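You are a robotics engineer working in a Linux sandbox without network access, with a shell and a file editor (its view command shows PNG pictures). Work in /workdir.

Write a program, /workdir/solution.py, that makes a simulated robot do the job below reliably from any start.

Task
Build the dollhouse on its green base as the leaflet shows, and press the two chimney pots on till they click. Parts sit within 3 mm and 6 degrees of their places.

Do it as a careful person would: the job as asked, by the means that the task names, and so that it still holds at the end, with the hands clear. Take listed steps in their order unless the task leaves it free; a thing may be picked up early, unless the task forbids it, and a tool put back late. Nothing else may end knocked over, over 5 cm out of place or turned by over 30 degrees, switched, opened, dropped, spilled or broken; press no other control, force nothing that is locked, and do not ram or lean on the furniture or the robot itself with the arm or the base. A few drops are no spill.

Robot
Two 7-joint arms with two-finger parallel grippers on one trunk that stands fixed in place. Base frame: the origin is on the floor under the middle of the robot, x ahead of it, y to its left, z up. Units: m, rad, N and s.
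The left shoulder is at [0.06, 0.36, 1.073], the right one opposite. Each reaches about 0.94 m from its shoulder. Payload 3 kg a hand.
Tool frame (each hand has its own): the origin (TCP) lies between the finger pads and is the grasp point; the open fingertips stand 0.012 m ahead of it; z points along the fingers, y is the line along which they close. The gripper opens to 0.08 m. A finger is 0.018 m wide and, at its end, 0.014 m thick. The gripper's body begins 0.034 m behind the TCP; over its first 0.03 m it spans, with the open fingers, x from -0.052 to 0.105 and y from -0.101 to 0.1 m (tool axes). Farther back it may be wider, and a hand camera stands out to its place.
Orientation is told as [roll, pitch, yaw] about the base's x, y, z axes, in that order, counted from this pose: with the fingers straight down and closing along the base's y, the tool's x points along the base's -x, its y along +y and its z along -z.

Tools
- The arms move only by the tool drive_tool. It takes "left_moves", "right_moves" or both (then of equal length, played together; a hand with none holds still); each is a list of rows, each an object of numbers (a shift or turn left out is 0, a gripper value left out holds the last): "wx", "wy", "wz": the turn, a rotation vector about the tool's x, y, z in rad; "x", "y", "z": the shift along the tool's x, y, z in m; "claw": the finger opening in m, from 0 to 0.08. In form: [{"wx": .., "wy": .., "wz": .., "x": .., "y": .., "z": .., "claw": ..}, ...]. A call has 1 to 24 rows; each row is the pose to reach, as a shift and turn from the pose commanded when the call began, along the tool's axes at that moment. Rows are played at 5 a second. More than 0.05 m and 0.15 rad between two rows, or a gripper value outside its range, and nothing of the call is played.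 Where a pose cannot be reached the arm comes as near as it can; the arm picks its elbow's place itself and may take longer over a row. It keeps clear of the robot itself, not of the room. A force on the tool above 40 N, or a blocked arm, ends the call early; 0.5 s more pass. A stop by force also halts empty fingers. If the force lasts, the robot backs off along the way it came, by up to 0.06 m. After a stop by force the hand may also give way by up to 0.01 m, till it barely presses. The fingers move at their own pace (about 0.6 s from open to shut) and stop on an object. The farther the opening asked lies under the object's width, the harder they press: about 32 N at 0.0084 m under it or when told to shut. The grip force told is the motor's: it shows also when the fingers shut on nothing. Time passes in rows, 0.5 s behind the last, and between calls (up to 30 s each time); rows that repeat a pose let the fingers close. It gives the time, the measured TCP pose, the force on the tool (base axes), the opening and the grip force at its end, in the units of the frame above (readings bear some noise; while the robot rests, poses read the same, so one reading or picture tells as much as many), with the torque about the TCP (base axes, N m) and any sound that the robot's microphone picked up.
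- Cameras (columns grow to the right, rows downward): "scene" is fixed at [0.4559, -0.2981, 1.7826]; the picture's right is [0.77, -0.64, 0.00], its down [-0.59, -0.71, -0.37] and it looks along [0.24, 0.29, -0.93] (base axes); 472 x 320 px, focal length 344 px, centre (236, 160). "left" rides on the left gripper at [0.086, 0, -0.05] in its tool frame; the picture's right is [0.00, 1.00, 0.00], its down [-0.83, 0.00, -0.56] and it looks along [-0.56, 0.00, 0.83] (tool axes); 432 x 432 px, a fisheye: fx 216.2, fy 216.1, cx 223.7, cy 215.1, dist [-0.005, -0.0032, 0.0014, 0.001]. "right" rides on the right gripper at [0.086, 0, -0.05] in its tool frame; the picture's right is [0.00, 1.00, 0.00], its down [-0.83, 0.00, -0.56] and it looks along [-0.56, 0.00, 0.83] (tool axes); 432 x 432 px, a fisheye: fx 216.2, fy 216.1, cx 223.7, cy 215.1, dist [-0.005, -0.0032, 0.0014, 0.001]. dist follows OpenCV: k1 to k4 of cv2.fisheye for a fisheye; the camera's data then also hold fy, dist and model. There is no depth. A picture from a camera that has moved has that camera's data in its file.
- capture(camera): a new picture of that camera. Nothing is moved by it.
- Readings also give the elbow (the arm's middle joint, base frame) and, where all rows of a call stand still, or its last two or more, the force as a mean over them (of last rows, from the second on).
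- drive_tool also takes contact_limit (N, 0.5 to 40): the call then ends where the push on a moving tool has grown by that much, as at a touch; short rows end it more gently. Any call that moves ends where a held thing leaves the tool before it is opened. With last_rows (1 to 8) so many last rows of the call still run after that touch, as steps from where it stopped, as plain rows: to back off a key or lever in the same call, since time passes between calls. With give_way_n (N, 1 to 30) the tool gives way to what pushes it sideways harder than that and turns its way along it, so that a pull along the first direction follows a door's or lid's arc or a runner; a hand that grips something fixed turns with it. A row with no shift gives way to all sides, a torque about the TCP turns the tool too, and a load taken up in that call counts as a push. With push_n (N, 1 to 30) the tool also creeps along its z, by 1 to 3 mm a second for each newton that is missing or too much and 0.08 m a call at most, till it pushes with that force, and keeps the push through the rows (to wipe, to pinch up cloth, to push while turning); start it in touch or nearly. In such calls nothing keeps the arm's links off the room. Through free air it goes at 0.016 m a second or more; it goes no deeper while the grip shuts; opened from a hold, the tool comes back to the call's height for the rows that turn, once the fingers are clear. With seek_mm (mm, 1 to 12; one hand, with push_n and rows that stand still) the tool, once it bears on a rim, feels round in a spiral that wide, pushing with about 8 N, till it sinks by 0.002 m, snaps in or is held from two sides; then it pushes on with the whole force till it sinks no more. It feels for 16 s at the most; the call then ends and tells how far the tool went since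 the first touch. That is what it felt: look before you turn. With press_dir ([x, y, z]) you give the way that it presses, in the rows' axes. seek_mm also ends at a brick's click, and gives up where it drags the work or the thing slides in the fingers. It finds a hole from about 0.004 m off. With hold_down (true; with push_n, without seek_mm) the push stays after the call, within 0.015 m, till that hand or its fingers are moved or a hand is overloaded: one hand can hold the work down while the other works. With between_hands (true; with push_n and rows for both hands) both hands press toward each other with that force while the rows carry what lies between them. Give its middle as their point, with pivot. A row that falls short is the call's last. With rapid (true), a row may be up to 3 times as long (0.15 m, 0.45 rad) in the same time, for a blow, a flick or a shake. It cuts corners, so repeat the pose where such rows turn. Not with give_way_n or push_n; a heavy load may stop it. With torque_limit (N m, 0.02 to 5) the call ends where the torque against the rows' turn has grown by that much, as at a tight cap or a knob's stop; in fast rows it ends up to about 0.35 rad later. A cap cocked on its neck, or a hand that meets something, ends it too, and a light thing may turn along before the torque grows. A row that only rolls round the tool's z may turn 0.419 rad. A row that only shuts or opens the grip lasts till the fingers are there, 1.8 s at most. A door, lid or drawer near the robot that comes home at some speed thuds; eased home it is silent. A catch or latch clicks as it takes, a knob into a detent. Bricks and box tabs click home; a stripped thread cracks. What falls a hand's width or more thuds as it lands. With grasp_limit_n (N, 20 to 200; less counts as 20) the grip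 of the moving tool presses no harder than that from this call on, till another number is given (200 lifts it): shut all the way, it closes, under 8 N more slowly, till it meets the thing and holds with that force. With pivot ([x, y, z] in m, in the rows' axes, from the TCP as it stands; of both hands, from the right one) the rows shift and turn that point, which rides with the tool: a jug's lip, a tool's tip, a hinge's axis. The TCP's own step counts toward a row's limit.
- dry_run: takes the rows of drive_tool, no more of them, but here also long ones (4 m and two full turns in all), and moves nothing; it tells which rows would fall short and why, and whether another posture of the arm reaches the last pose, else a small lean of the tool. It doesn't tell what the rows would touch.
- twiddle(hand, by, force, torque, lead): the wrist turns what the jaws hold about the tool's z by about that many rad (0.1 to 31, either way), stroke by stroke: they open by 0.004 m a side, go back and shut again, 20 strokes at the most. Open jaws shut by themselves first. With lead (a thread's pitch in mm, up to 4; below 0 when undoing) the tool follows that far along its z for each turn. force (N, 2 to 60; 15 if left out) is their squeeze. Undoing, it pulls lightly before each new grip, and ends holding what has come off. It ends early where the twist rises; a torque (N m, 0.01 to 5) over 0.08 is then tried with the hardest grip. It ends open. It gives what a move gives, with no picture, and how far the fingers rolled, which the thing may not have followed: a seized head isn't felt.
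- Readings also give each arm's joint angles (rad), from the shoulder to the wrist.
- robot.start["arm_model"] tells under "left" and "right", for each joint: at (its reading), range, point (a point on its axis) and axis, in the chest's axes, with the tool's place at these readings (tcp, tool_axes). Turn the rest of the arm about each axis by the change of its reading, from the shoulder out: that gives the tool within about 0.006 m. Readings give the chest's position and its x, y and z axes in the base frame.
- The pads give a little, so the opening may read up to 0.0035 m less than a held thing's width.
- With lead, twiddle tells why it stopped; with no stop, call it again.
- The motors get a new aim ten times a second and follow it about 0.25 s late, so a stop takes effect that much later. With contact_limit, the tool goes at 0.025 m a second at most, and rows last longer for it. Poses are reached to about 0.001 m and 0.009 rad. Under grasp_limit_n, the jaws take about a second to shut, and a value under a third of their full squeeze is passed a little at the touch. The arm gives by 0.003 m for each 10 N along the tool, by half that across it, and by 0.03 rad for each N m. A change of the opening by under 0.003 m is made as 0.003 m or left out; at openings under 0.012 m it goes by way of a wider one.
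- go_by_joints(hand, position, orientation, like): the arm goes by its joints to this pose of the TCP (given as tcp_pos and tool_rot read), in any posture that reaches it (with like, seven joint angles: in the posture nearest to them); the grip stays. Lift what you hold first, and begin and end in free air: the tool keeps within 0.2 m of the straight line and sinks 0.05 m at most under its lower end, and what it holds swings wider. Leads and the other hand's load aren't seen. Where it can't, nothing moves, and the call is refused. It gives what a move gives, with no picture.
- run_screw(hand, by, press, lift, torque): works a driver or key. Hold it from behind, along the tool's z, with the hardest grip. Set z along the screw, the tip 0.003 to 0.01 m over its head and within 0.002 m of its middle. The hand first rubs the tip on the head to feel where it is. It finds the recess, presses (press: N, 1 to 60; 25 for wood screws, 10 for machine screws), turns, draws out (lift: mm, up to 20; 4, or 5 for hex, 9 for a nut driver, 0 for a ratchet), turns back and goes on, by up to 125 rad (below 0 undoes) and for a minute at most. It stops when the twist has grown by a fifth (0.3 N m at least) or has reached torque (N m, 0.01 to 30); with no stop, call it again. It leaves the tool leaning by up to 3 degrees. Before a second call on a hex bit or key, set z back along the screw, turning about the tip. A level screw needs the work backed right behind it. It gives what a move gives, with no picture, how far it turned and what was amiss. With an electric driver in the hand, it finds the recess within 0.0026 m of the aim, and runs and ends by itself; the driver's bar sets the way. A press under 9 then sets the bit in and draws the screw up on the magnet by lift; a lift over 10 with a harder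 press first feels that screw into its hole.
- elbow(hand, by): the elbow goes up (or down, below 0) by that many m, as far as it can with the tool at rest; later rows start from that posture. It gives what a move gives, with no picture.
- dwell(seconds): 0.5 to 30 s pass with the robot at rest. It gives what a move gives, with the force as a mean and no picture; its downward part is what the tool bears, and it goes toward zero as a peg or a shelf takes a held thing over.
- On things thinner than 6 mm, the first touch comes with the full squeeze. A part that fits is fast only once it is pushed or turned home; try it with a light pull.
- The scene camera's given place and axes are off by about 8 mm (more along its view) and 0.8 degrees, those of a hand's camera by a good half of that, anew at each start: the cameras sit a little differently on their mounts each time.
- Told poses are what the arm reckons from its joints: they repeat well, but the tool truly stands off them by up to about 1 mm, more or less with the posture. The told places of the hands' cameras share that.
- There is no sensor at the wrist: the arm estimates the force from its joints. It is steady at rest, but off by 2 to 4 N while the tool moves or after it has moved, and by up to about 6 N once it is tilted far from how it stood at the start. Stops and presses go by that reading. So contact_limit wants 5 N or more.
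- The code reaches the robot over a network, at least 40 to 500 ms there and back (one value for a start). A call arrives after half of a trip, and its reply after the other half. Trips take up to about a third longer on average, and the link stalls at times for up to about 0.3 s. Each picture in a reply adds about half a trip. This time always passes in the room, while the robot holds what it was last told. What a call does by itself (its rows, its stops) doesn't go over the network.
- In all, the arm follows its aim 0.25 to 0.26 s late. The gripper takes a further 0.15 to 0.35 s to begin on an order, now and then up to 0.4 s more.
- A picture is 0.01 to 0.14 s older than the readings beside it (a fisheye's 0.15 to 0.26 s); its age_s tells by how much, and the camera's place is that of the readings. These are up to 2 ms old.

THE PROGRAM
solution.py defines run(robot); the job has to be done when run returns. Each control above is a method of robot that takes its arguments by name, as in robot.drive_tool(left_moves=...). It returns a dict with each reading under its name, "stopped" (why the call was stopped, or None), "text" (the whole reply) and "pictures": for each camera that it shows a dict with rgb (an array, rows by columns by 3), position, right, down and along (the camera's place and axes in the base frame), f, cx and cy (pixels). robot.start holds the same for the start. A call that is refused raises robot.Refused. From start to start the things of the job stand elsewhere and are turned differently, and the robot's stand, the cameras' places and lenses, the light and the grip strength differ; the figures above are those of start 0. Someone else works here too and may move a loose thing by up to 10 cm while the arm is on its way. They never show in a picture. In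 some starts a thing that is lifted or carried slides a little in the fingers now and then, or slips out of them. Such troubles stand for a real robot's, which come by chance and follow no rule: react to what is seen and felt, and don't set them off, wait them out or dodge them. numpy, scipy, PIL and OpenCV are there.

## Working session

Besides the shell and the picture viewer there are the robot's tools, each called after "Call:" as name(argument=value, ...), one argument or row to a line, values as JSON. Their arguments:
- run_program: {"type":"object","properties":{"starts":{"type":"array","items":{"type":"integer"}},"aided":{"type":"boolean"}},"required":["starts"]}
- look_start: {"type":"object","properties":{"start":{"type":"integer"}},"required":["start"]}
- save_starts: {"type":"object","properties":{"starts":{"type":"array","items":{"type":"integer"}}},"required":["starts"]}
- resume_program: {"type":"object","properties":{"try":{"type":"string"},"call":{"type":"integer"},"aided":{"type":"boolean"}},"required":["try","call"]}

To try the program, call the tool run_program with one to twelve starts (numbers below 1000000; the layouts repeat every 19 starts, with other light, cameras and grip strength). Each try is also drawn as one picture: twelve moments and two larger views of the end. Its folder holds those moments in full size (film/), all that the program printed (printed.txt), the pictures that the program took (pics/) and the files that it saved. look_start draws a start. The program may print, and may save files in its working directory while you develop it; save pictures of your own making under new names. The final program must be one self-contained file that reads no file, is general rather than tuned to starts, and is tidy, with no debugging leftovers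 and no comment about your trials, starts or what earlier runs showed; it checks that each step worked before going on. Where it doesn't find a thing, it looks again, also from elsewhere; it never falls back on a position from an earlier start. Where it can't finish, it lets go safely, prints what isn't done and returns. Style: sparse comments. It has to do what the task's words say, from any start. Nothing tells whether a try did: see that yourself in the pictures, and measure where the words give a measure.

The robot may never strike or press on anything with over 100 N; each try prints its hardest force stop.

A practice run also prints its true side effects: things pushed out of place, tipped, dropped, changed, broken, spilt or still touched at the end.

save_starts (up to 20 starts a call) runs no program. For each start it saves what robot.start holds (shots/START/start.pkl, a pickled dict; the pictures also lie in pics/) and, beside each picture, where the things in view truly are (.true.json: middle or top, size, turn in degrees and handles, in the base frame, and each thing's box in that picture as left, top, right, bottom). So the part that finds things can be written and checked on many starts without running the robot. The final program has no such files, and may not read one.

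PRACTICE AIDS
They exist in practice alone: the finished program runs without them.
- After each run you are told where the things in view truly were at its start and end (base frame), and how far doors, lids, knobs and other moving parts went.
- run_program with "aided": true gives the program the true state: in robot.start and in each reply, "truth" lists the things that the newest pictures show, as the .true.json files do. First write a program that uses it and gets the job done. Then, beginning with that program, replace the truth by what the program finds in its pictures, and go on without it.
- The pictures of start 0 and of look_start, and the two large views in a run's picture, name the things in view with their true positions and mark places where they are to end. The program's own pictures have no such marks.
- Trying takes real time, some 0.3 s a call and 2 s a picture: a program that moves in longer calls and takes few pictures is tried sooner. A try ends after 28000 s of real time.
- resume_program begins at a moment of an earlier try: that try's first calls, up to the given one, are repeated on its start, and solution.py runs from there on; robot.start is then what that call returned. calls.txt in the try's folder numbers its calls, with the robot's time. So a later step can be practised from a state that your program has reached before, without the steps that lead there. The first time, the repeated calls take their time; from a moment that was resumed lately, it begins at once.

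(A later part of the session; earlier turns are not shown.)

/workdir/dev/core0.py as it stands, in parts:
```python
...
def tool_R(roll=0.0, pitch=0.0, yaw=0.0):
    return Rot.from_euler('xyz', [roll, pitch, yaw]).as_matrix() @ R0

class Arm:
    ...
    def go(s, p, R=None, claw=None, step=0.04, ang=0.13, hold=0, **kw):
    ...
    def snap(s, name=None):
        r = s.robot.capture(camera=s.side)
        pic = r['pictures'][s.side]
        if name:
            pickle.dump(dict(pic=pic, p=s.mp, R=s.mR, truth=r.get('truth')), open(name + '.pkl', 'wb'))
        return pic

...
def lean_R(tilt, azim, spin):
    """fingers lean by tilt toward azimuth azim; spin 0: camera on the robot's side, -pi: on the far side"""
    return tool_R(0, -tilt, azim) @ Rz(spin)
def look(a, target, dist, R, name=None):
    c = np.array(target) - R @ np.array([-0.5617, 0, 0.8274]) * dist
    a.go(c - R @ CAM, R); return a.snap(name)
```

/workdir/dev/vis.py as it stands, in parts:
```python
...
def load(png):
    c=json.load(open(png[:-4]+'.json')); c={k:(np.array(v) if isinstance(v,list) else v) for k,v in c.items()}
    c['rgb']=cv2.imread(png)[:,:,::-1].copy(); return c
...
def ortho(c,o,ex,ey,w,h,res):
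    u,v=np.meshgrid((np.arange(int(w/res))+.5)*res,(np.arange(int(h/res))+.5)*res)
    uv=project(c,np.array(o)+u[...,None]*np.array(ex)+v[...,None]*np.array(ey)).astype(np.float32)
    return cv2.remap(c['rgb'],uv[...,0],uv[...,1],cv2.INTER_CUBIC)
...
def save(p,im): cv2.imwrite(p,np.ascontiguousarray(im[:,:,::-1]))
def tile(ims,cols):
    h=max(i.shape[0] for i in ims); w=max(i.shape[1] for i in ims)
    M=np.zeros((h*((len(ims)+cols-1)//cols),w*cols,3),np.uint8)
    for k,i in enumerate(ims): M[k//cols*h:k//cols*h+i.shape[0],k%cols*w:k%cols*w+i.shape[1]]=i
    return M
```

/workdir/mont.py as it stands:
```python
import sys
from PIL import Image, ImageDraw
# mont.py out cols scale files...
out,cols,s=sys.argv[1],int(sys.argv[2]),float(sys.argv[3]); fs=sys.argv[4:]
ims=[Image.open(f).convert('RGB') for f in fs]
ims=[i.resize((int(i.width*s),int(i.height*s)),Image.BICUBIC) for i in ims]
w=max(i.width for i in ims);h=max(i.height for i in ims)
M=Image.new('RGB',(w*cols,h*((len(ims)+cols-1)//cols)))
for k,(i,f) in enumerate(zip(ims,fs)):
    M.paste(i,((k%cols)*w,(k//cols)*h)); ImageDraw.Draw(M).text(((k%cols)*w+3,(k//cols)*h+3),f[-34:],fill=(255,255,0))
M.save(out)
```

Call:
run_program(
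  starts=[0],
  aided=true,
)

```text
start 0: the program ran to its end; ended at 72 s after 59 calls; force stops 0; side effects: none; picture: runs/006_start0/film.png
truly, at the start (base frame, m): house base middle [0.821, -0.037, 0.729], turned -92.0 degrees; staircase middle [0.894, -0.455, 0.764], turned -87.0 degrees; door wall middle [0.845, 0.292, 0.769], turned -92.0 degrees; toy door middle [0.786, 0.396, 0.756], turned -92.0 degrees; toy window middle [0.784, 0.328, 0.746], turned -92.0 degrees; side wall middle [0.638, 0.399, 0.769], turned 4.0 degrees; inner wall middle [0.64, 0.361, 0.769], turned 4.0 degrees; side wall middle [0.643, 0.323, 0.769], turned 4.0 degrees; house floor middle [0.66, -0.05, 0.742], turned -95.0 degrees; window wall middle [0.895, 0.291, 0.769], turned -92.0 degrees; toy window middle [0.781, 0.261, 0.746], turned -92.0 degrees; toy window middle [0.779, 0.193, 0.746], turned -92.0 degrees; side wall middle [0.645, 0.285, 0.769], turned 4.0 degrees; inner wall middle [0.648, 0.247, 0.769], turned 4.0 degrees; side wall middle [0.65, 0.209, 0.769], turned 4.0 degrees; house floor middle [0.817, -0.265, 0.742], turned -90.0 degrees
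truly, at the end (base frame, m): house base middle [0.821, -0.037, 0.729], turned -92.0 degrees; staircase middle [0.894, -0.455, 0.764], turned -87.0 degrees; door wall middle [0.845, 0.292, 0.769], turned -92.0 degrees; toy door middle [0.786, 0.396, 0.756], turned -92.0 degrees; toy window middle [0.784, 0.328, 0.746], turned -92.0 degrees; side wall middle [0.638, 0.399, 0.769], turned 4.0 degrees; inner wall middle [0.64, 0.361, 0.769], turned 4.0 degrees; side wall middle [0.643, 0.323, 0.769], turned 4.0 degrees; house floor middle [0.66, -0.05, 0.742], turned -95.0 degrees; window wall middle [0.895, 0.291, 0.769], turned -92.0 degrees; toy window middle [0.781, 0.261, 0.746], turned -92.0 degrees; toy window middle [0.779, 0.193, 0.746], turned -92.0 degrees; side wall middle [0.645, 0.285, 0.769], turned 4.0 degrees; inner wall middle [0.648, 0.247, 0.769], turned 4.0 degrees; side wall middle [0.65, 0.209, 0.769], turned 4.0 degrees; house floor middle [0.817, -0.265, 0.742], turned -90.0 degrees
short right 0.0063088826268999235 [ 0.86766 -0.455    0.87548] [ 0.8616 -0.4538  0.8742] t: 16.1
left_tcp_pos: [0.5999, 0.3602, 0.9997]
left_tool_rot: [0.0, -0.002, -0.002]
left_contact_force: [-0.2, -0.7, -0.4]
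left_torque: [0.11, -0.04, 0.08]
left_width: 0.0799
left_gripper_force: 0.1
l
t: 53.0
left_tcp_pos: [0.6994, 0.2997, 0.9497]
left_tool_rot: [-0.002, -0.002, -0.002]
left_contact_force: [-0.6, -0.8, -1.0]
left_torque: [0.12, -0.18, 0.14]
left_width: 0.0799
left_gripper_force: 0.0
left_joint angles: [0.052, 0.41, 0.045, 1.831, -0.021, 0.901, 0.106]
left_elbow: [0.2611, 0.3459, 1.33]
right_tcp_pos: [0.5996, -0.4004, 0.9993]
right_tool_rot: [0.003, 0.604, 3.141]
right_contact_force: [2.3, 2.6, -1.0]
right_torque: [-0.37, 0.12, -0.26]
right_width: 0.0799
right_gripper_force: 0.1
right_joint angles: [0.213, -0.045, -0.237, 2.581, 0.332, 0.0, -3.498]
right_elbow: [0.1281, -0.365, 1.392]
left joints allow a turn about the tool's z of: [4.189, -2.094]
chest position: [0.0002, 0.0001, 1.0729]
chest axes: [[1.0, 0.0, -0.0001], [0.0, 1.0, 0.0001], [0.0001, -0.0001, 1.0]]
short left 0.01803662939686895 [0.7  0.3  0.95] [0.6932 0.2858 0.9412] t: 61.4
left_tcp_pos: [0.6932, 0.2858, 0.9412]
left_tool_rot: [-0.064, 0.536, 2.907]
left_contact_force: [-0.6, -0.1, -1.0]
left_torque: [0.03, -0.22, 0.07]
left_width: 0.0799
left_gripper_force: 0.0

short left 0.037080306743317276 [0.82657035 0.289967   0.880182  ] [0.7995 0.3137 0.8713] t: 72.2
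left_tcp_pos: [0.7995, 0.3137, 0.8713]
left_tool_rot: [0.0, 0.604, 3.14]
left_contact_force: [0.4, -0.7, -1.3]
left_torque: [0.03, -0.37, 0.18]
left_width: 0.0799
left_gripper_force: 0.1
left_
```

```bash
cd /workdir; python3 - <<'E'
import sys; sys.path.insert(0,'dev')
from vis import *
L=lambda k: pickle.load(open('runs/006_start0/%s.pkl'%k,'rb'))
up=lambda im: cv2.resize(im[:380],None,fx=1.5,fy=1.5,interpolation=cv2.INTER_CUBIC)
save('v/a.png',tile([up(L(k)['pic']['rgb']) for k in 'r0f1 r0base r0roof r0pot r0st r1roof r2st r2roof r2base'.split()],3))
save('v/b.png',tile([up(L(k)['pic']['rgb']) for k in 'l0w l0win l0door l0lw l1lw l1w l2w l2win l2lw'.split()],3))
print([t['name'] for t in L('r2roof')['truth']])
E
```

```text
['house base', 'staircase', 'door wall', 'toy door', 'toy window', 'side wall', 'inner wall', 'side wall', 'house floor', 'window wall', 'toy window', 'toy window', 'side wall', 'inner wall', 'side wall', 'house floor']
```

View /workdir/v/a.png

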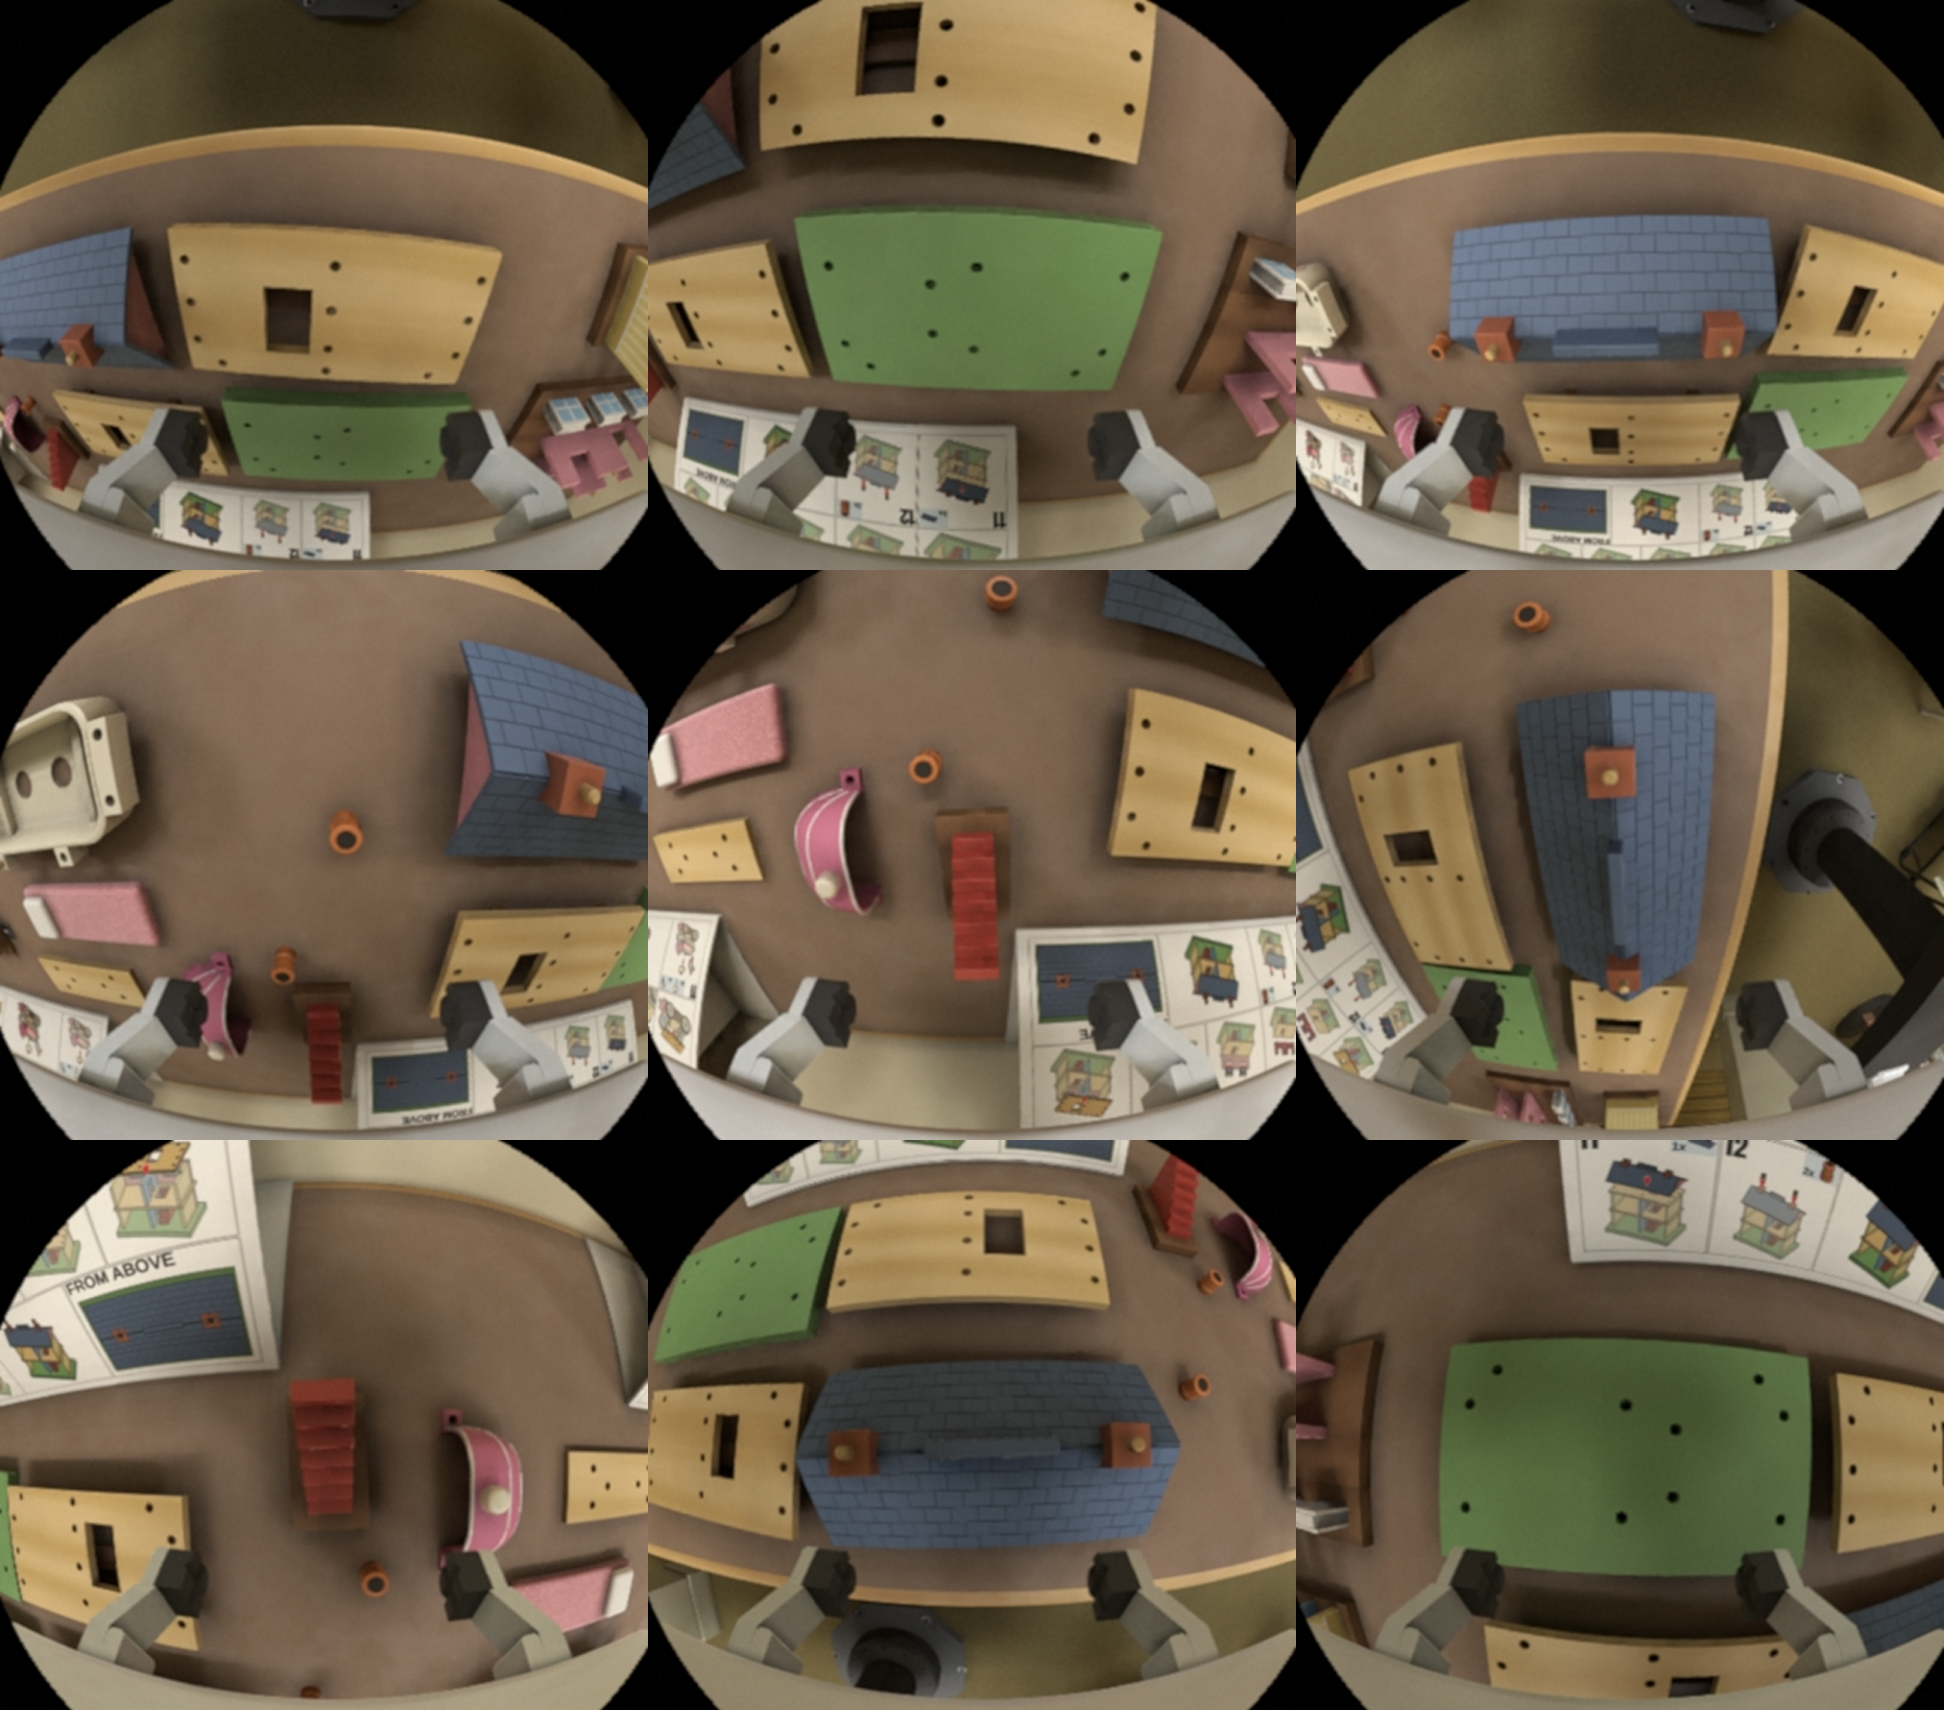

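View /workdir/v/b.png

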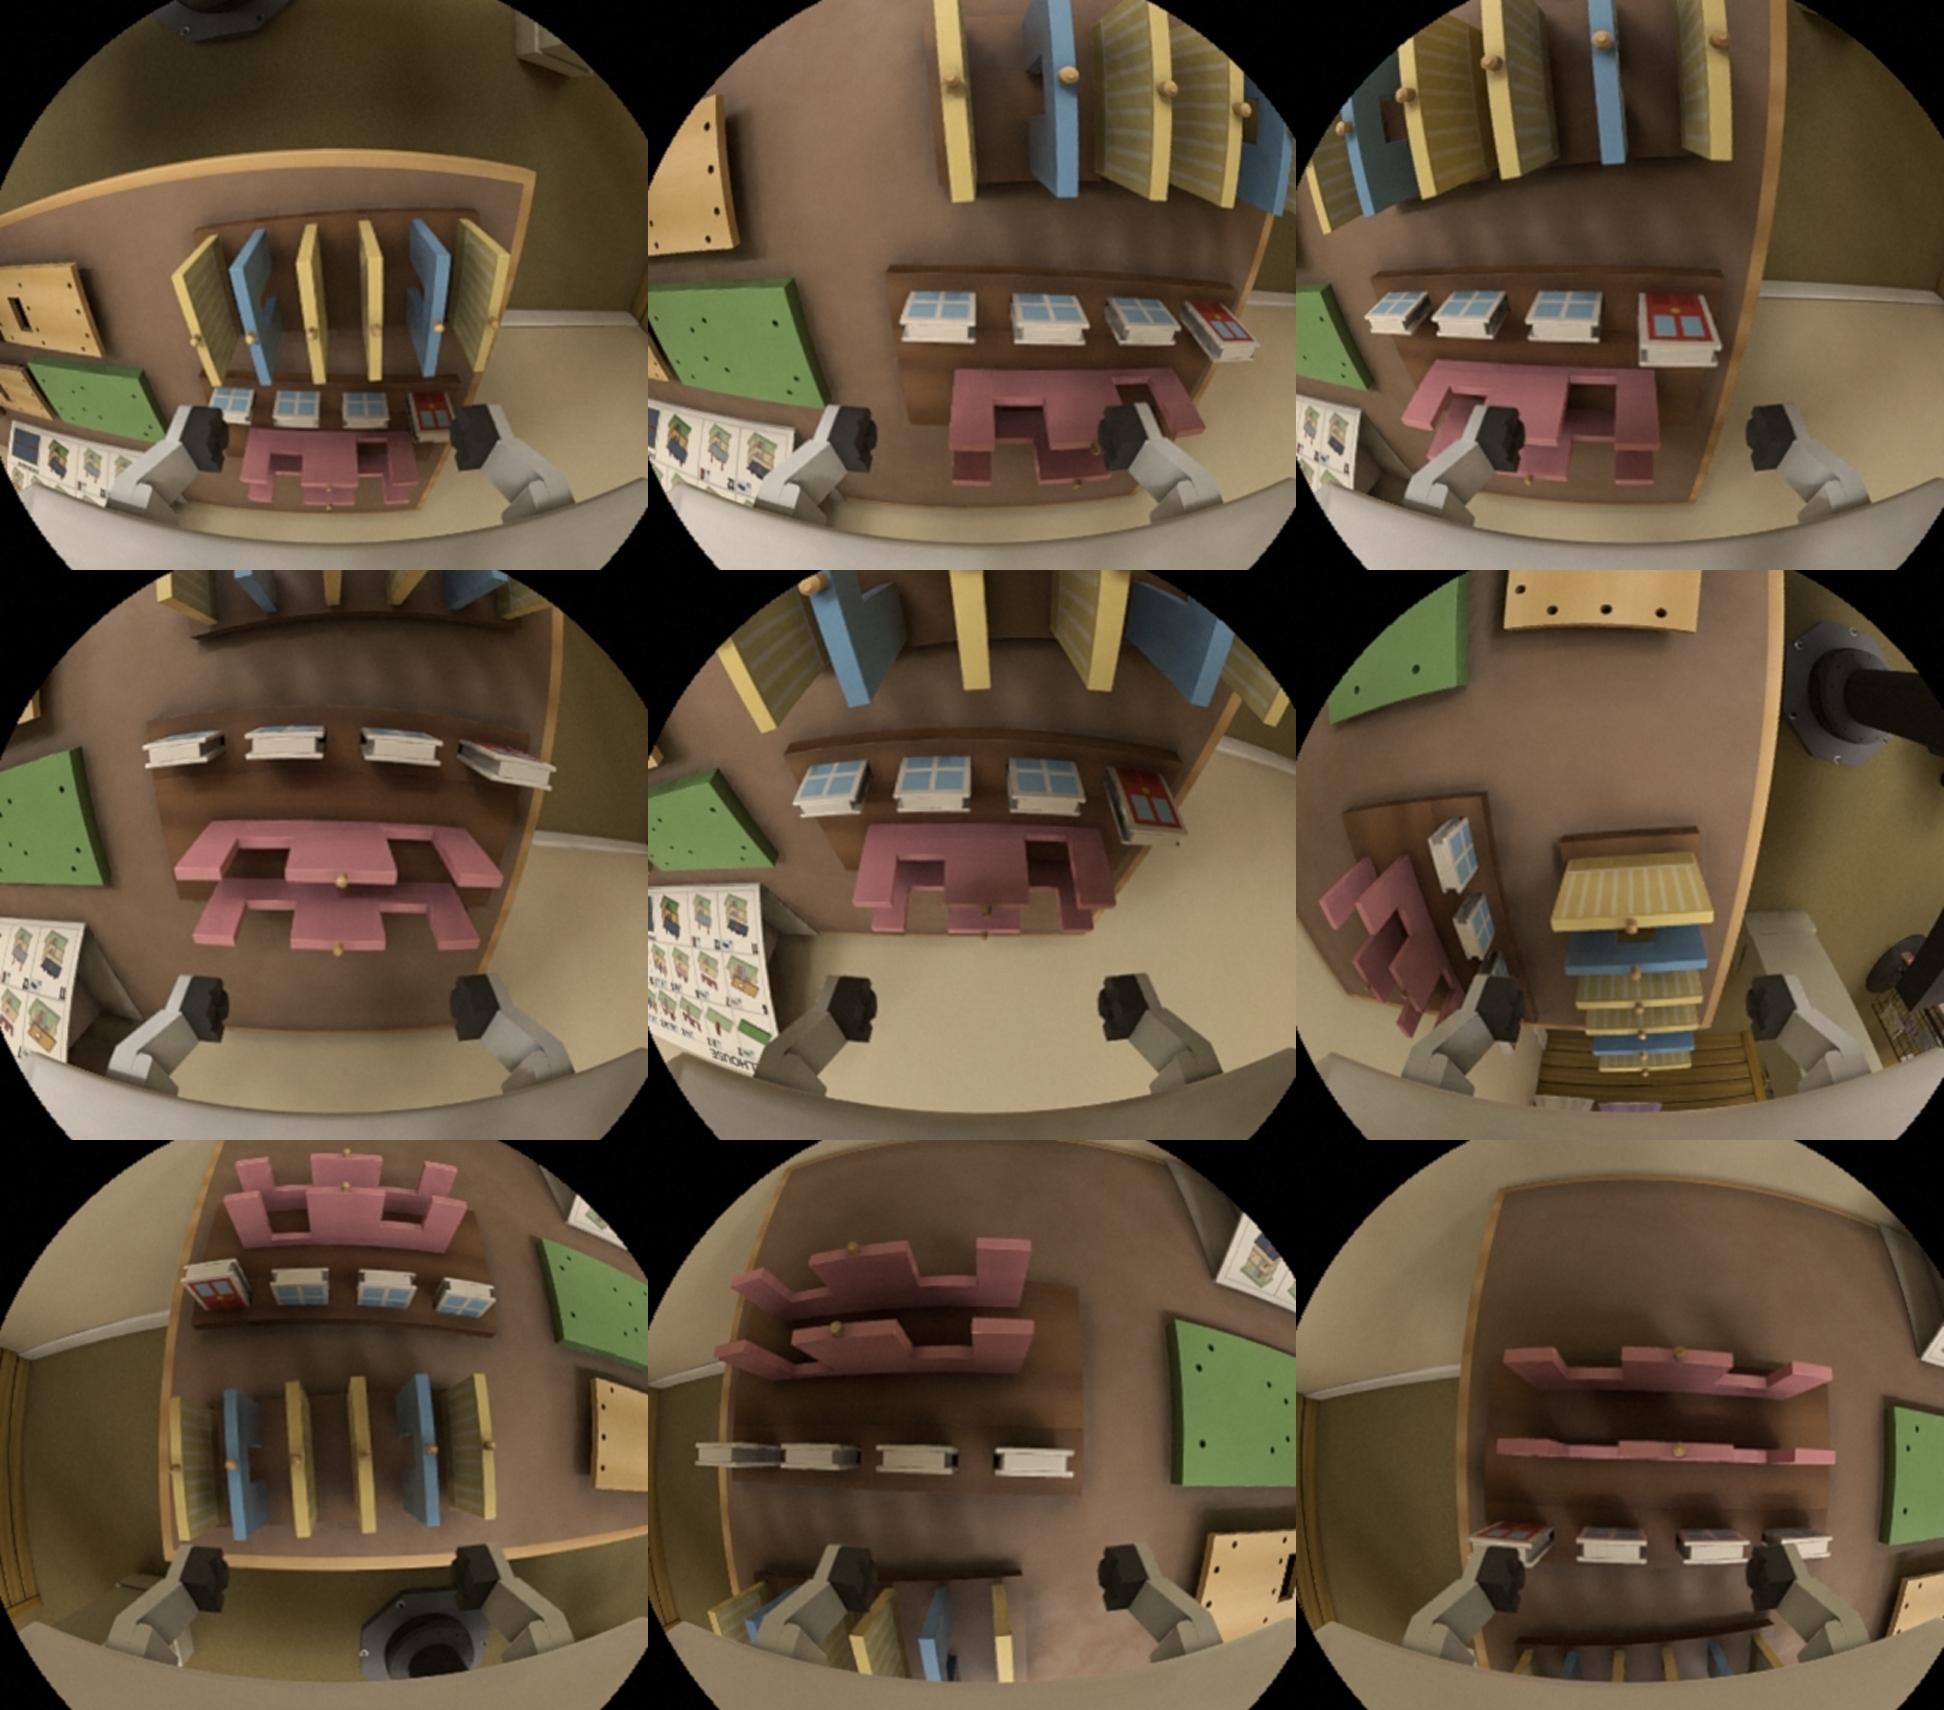

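```bash
cd /workdir; cat dev/core0.py > solution.py; cat >> solution.py <<'E'

def tr(r, name):
    return [(t['centre'], t['yaw'], t['tilt']) for t in r['truth'] if t['name'] == name]
def run(robot):
    a = Arm(robot, 'right'); b = Arm(robot, 'left')
    a.go([0.55, -0.3, 1.0])
    b.go([0.7, 0.2, 0.95], claw=0.0)
    R = lean_R(0.2, -0.3, 0.3)
    b.go([0.79, 0.11, 0.9], R); b.go([0.79, 0.11, 0.738], R, step=0.02)
    print(b.F)
    for y in (0.10, 0.095, 0.09, 0.087, 0.084, 0.081, 0.078):
        r = b.go([0.79, y, 0.738], step=0.002, hold=2, contact_limit=15)
        print(y, b.mp, b.F, tr(r, 'house base'))
        if r['stopped']: break
    b.snap('push')
    b.go([0.79, 0.11, 0.738]); b.go([0.79, 0.11, 0.9])
    R = tool_R(0, 0, np.radians(4))
    b.go([0.63, 0.208, 0.9], R, claw=0.03)
    b.go([0.63, 0.208, 0.80], step=0.02); b.snap('pre')
    r = b.go(b.p, claw=0.0, hold=4); print(r['text'])
    b.snap('grip')
    for k in range(6):
        r = b.go(b.p + [0, 0, 0.002], hold=2); print(b.mp, b.F, tr(r, 'side wall')[-1])
    r = b.go([0.63, 0.208, 0.95]); print(b.F, tr(r, 'side wall')[-1])
    r = b.go([0.63, 0.1, 1.0]); b.snap('held')
    a.go([0.63, -0.2, 1.0], lean_R(0, 0, -1.57))
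    look(a, [0.65, 0.1, 0.965], 0.16, lean_R(0.97, 1.57, 0), 'side')
    robot.capture(camera='scene')
E
```

```text
(no output)
```

Call:
run_program(
  starts=[0],
  aided=true,
)

```text
start 0: the program ran to its end; ended at 40 s after 32 calls; force stops 0; side effects: house wall12 is still touched; picture: runs/007_start0/film.png
truly, at the start (base frame, m): house base middle [0.821, -0.037, 0.729], turned -92.0 degrees; staircase middle [0.894, -0.455, 0.764], turned -87.0 degrees; door wall middle [0.845, 0.292, 0.769], turned -92.0 degrees; toy door middle [0.786, 0.396, 0.756], turned -92.0 degrees; toy window middle [0.784, 0.328, 0.746], turned -92.0 degrees; side wall middle [0.638, 0.399, 0.769], turned 4.0 degrees; inner wall middle [0.64, 0.361, 0.769], turned 4.0 degrees; side wall middle [0.643, 0.323, 0.769], turned 4.0 degrees; house floor middle [0.66, -0.05, 0.742], turned -95.0 degrees; window wall middle [0.895, 0.291, 0.769], turned -92.0 degrees; toy window middle [0.781, 0.261, 0.746], turned -92.0 degrees; toy window middle [0.779, 0.193, 0.746], turned -92.0 degrees; side wall middle [0.645, 0.285, 0.769], turned 4.0 degrees; inner wall middle [0.648, 0.247, 0.769], turned 4.0 degrees; side wall middle [0.65, 0.209, 0.769], turned 4.0 degrees; house floor middle [0.817, -0.265, 0.742], turned -90.0 degrees
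truly, at the end (base frame, m): house base middle [0.823, -0.049, 0.729], turned -91.0 degrees; staircase middle [0.894, -0.455, 0.764], turned -87.0 degrees; door wall middle [0.845, 0.292, 0.769], turned -92.0 degrees; toy door middle [0.786, 0.396, 0.756], turned -92.0 degrees; toy window middle [0.784, 0.328, 0.746], turned -92.0 degrees; side wall middle [0.638, 0.399, 0.769], turned 4.0 degrees; inner wall middle [0.64, 0.361, 0.769], turned 4.0 degrees; side wall middle [0.643, 0.323, 0.769], turned 4.0 degrees; house floor middle [0.66, -0.05, 0.742], turned -95.0 degrees; window wall middle [0.895, 0.291, 0.769], turned -92.0 degrees; toy window middle [0.781, 0.261, 0.746], turned -92.0 degrees; toy window middle [0.779, 0.193, 0.746], turned -92.0 degrees; side wall middle [0.645, 0.285, 0.769], turned 4.0 degrees; inner wall middle [0.648, 0.247, 0.769], turned 4.0 degrees; side wall middle [0.654, 0.11, 0.967], turned 5.0 degrees; house floor middle [0.817, -0.265, 0.742], turned -90.0 degrees
[-0.4 -1.6  0.1]
0.1 [0.79   0.1003 0.7381] [-0.7 -0.5  0.5] [([0.821, -0.037, 0.729], -92.0, 0)]
0.095 [0.7903 0.0949 0.738 ] [-0.5  0.1  0.2] [([0.821, -0.037, 0.729], -92.0, 0)]
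0.09 [0.79   0.0899 0.738 ] [0.  0.6 0. ] [([0.821, -0.038, 0.729], -92.0, 0)]
0.087 [0.79   0.0875 0.7381] [-1.3  1.3  0.5] [([0.822, -0.04, 0.729], -92.0, 0)]
0.084 [0.7898 0.0843 0.7378] [0.7 0.2 0.2] [([0.822, -0.043, 0.729], -92.0, 0)]
0.081 [0.7897 0.0819 0.7382] [-0.2  0.6  0.6] [([0.822, -0.045, 0.729], -92.0, 0)]
0.078 [0.7902 0.0778 0.7377] [0.4 0.5 0.7] [([0.823, -0.049, 0.729], -91.0, 0)]
t: 24.9
left_tcp_pos: [0.6297, 0.2079, 0.7998]
left_tool_rot: [0.0, -0.002, 0.072]
left_contact_force: [0.7, -0.2, -0.3]
left_mean force: [0.59, -0.2, -0.38]
left_torque: [0.08, -0.01, 0.09]
left_width: 0.0071
left_gripper_force: 32.0
left_joint angles: [0.211, 0.559, 0.049, 2.058, -0.051, 0.525, 0.367]
left_elbow: [0.2909, 0.306, 1.2971]
right_tcp_pos: [0.5497, -0.3, 1.0]
right_tool_rot: [0.0, 0.0, 0.0]
right_contact_force: [1.6, 0.1, -1.1]
right_mean force: [1.62, 0.21, -1.08]
right_torque: [-0.11, 0.17, 0.02]
right_width: 0.0799
right_gripper_force: 0.0
right_joint angles: [0.159, -0.07, -0.037, 2.349, -0.003, 0.864, 0.124]
right_elbow: [0.12, -0.3531, 1.394]
left joints allow a turn about the tool's z of: [4.538, -2.443]
chest position: [0.0001, 0.0002, 1.0729]
chest axes: [[1.0, 0.0, 0.0], [0.0, 1.0, 0.0], [0.0, 0.0, 1.0]]
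[0.6296 0.208  0.8017] [ 0.2 -0.3 -1.2] ([0.65, 0.21, 0.771], 4.0, 0)
[0.6296 0.2078 0.8037] [-0.3 -0.4 -0.9] ([0.65, 0.21, 0.773], 4.0, 0)
[0.6298 0.2079 0.8054] [-0.2 -0.9 -0.9] ([0.65, 0.21, 0.774], 4.0, 0)
[0.6297 0.2079 0.8073] [-0.2 -0.5 -0.6] ([0.65, 0.21, 0.776], 4.0, 0)
[0.6298 0.2079 0.8092] [-0.8 -0.8 -0.7] ([0.65, 0.21, 0.778], 4.0, 0)
[0.6297 0.2079 0.8118] [-1.1 -0.8 -0.6] ([0.65, 0.21, 0.781], 4.0, 0)
[-0.8  0.2 -1.5] ([0.651, 0.21, 0.918], 4.0, 0)
```

```bash
cd /workdir; python3 mont.py v/a.png 3 1.5 $(ls runs/007_start0/pics/*.png | tail -6)
```

```text
(no output)
```

View /workdir/v/a.png

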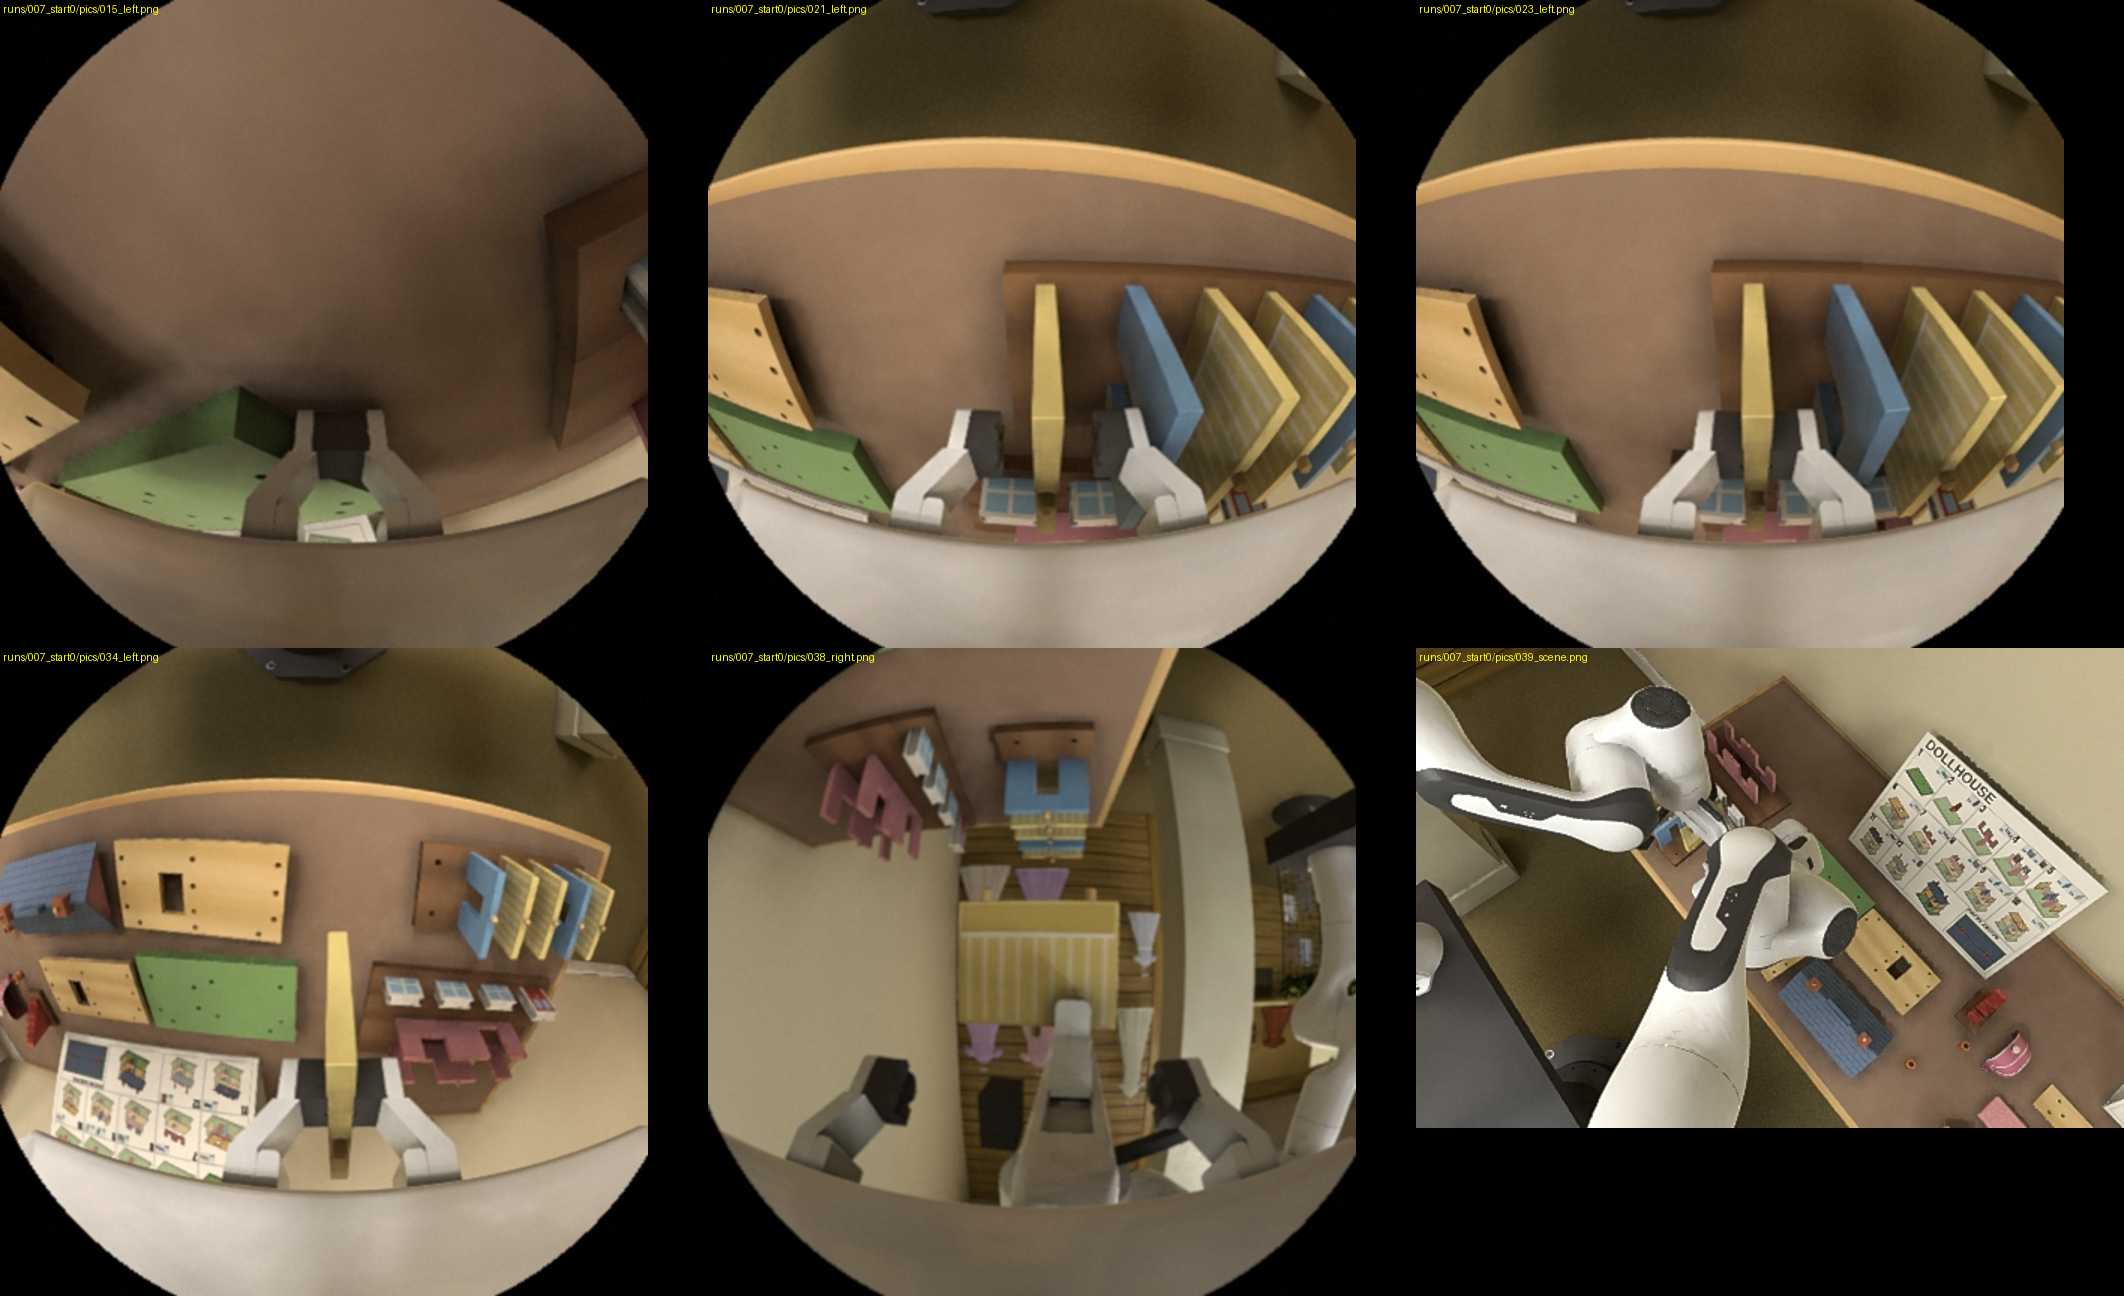

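View /workdir/runs/007_start0/film.png

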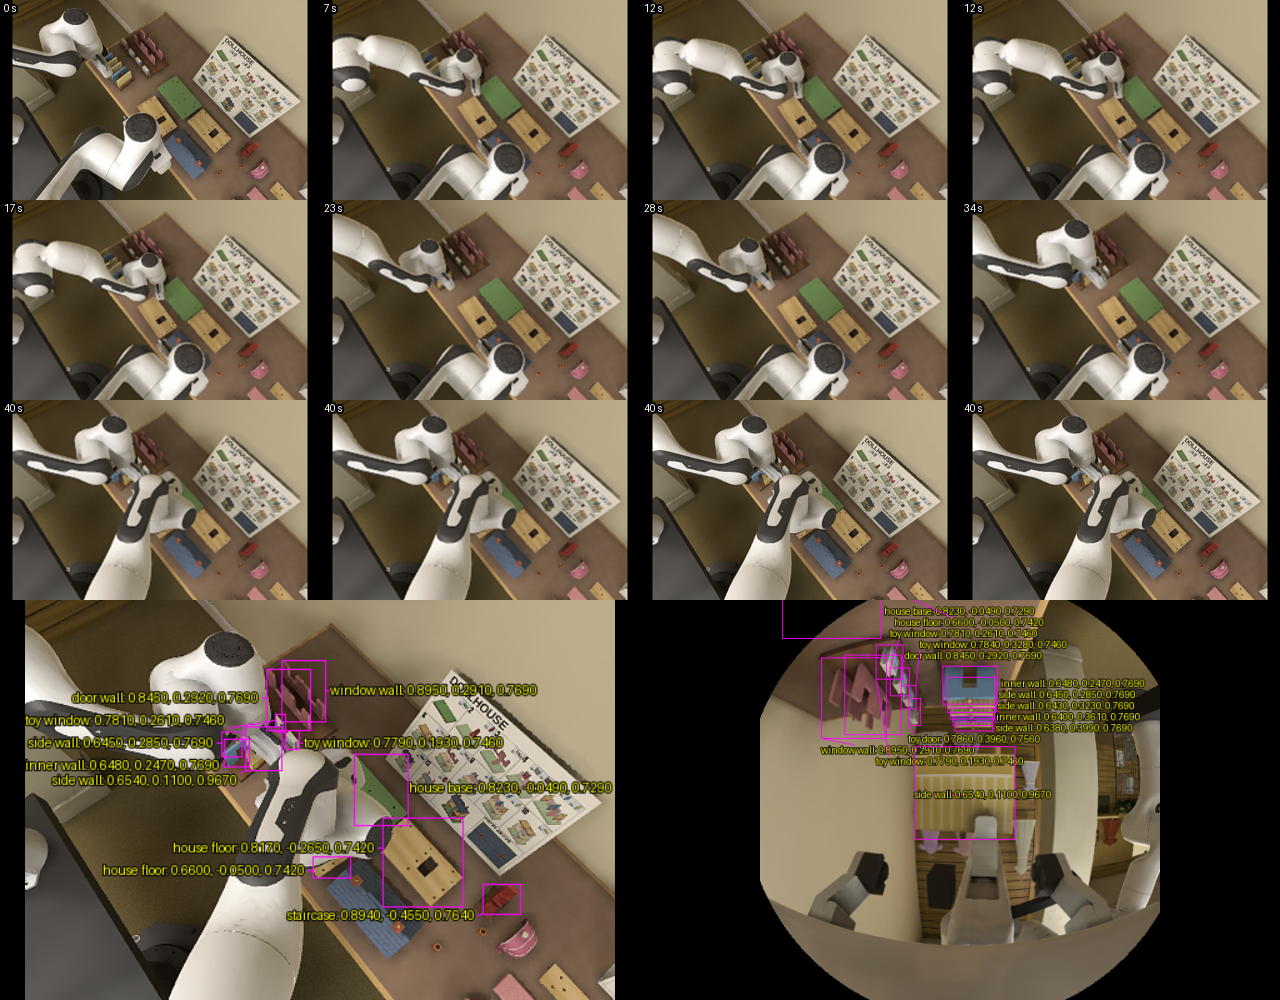

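```bash
cd /workdir; python3 - <<'E'
import sys; sys.path.insert(0,'dev')
from vis import *
L=lambda k: pickle.load(open('runs/006_start0/%s.pkl'%k,'rb'))['pic']
def O(k,x,y,z,w,h,res=0.00025): return ortho(L(k),[x+h/2,y+w/2,z],[0,-1,0],[-1,0,0],w,h,res)
save('v/a.png',tile([O('r2base',0.821,-0.037,0.738,0.24,0.15),O('r0base',0.821,-0.037,0.738,0.24,0.15),O('r2f1',0.66,-0.05,0.747,0.24,0.15),O('r0f1',0.66,-0.05,0.747,0.24,0.15),O('r2f2',0.817,-0.265,0.747,0.24,0.15),cv2.resize(load('runs/007_start0/pics/038_right.png')['rgb'][145:265,130:322],None,fx=5,fy=5,interpolation=cv2.INTER_CUBIC)],2))
E
```

```text
(no output)
```

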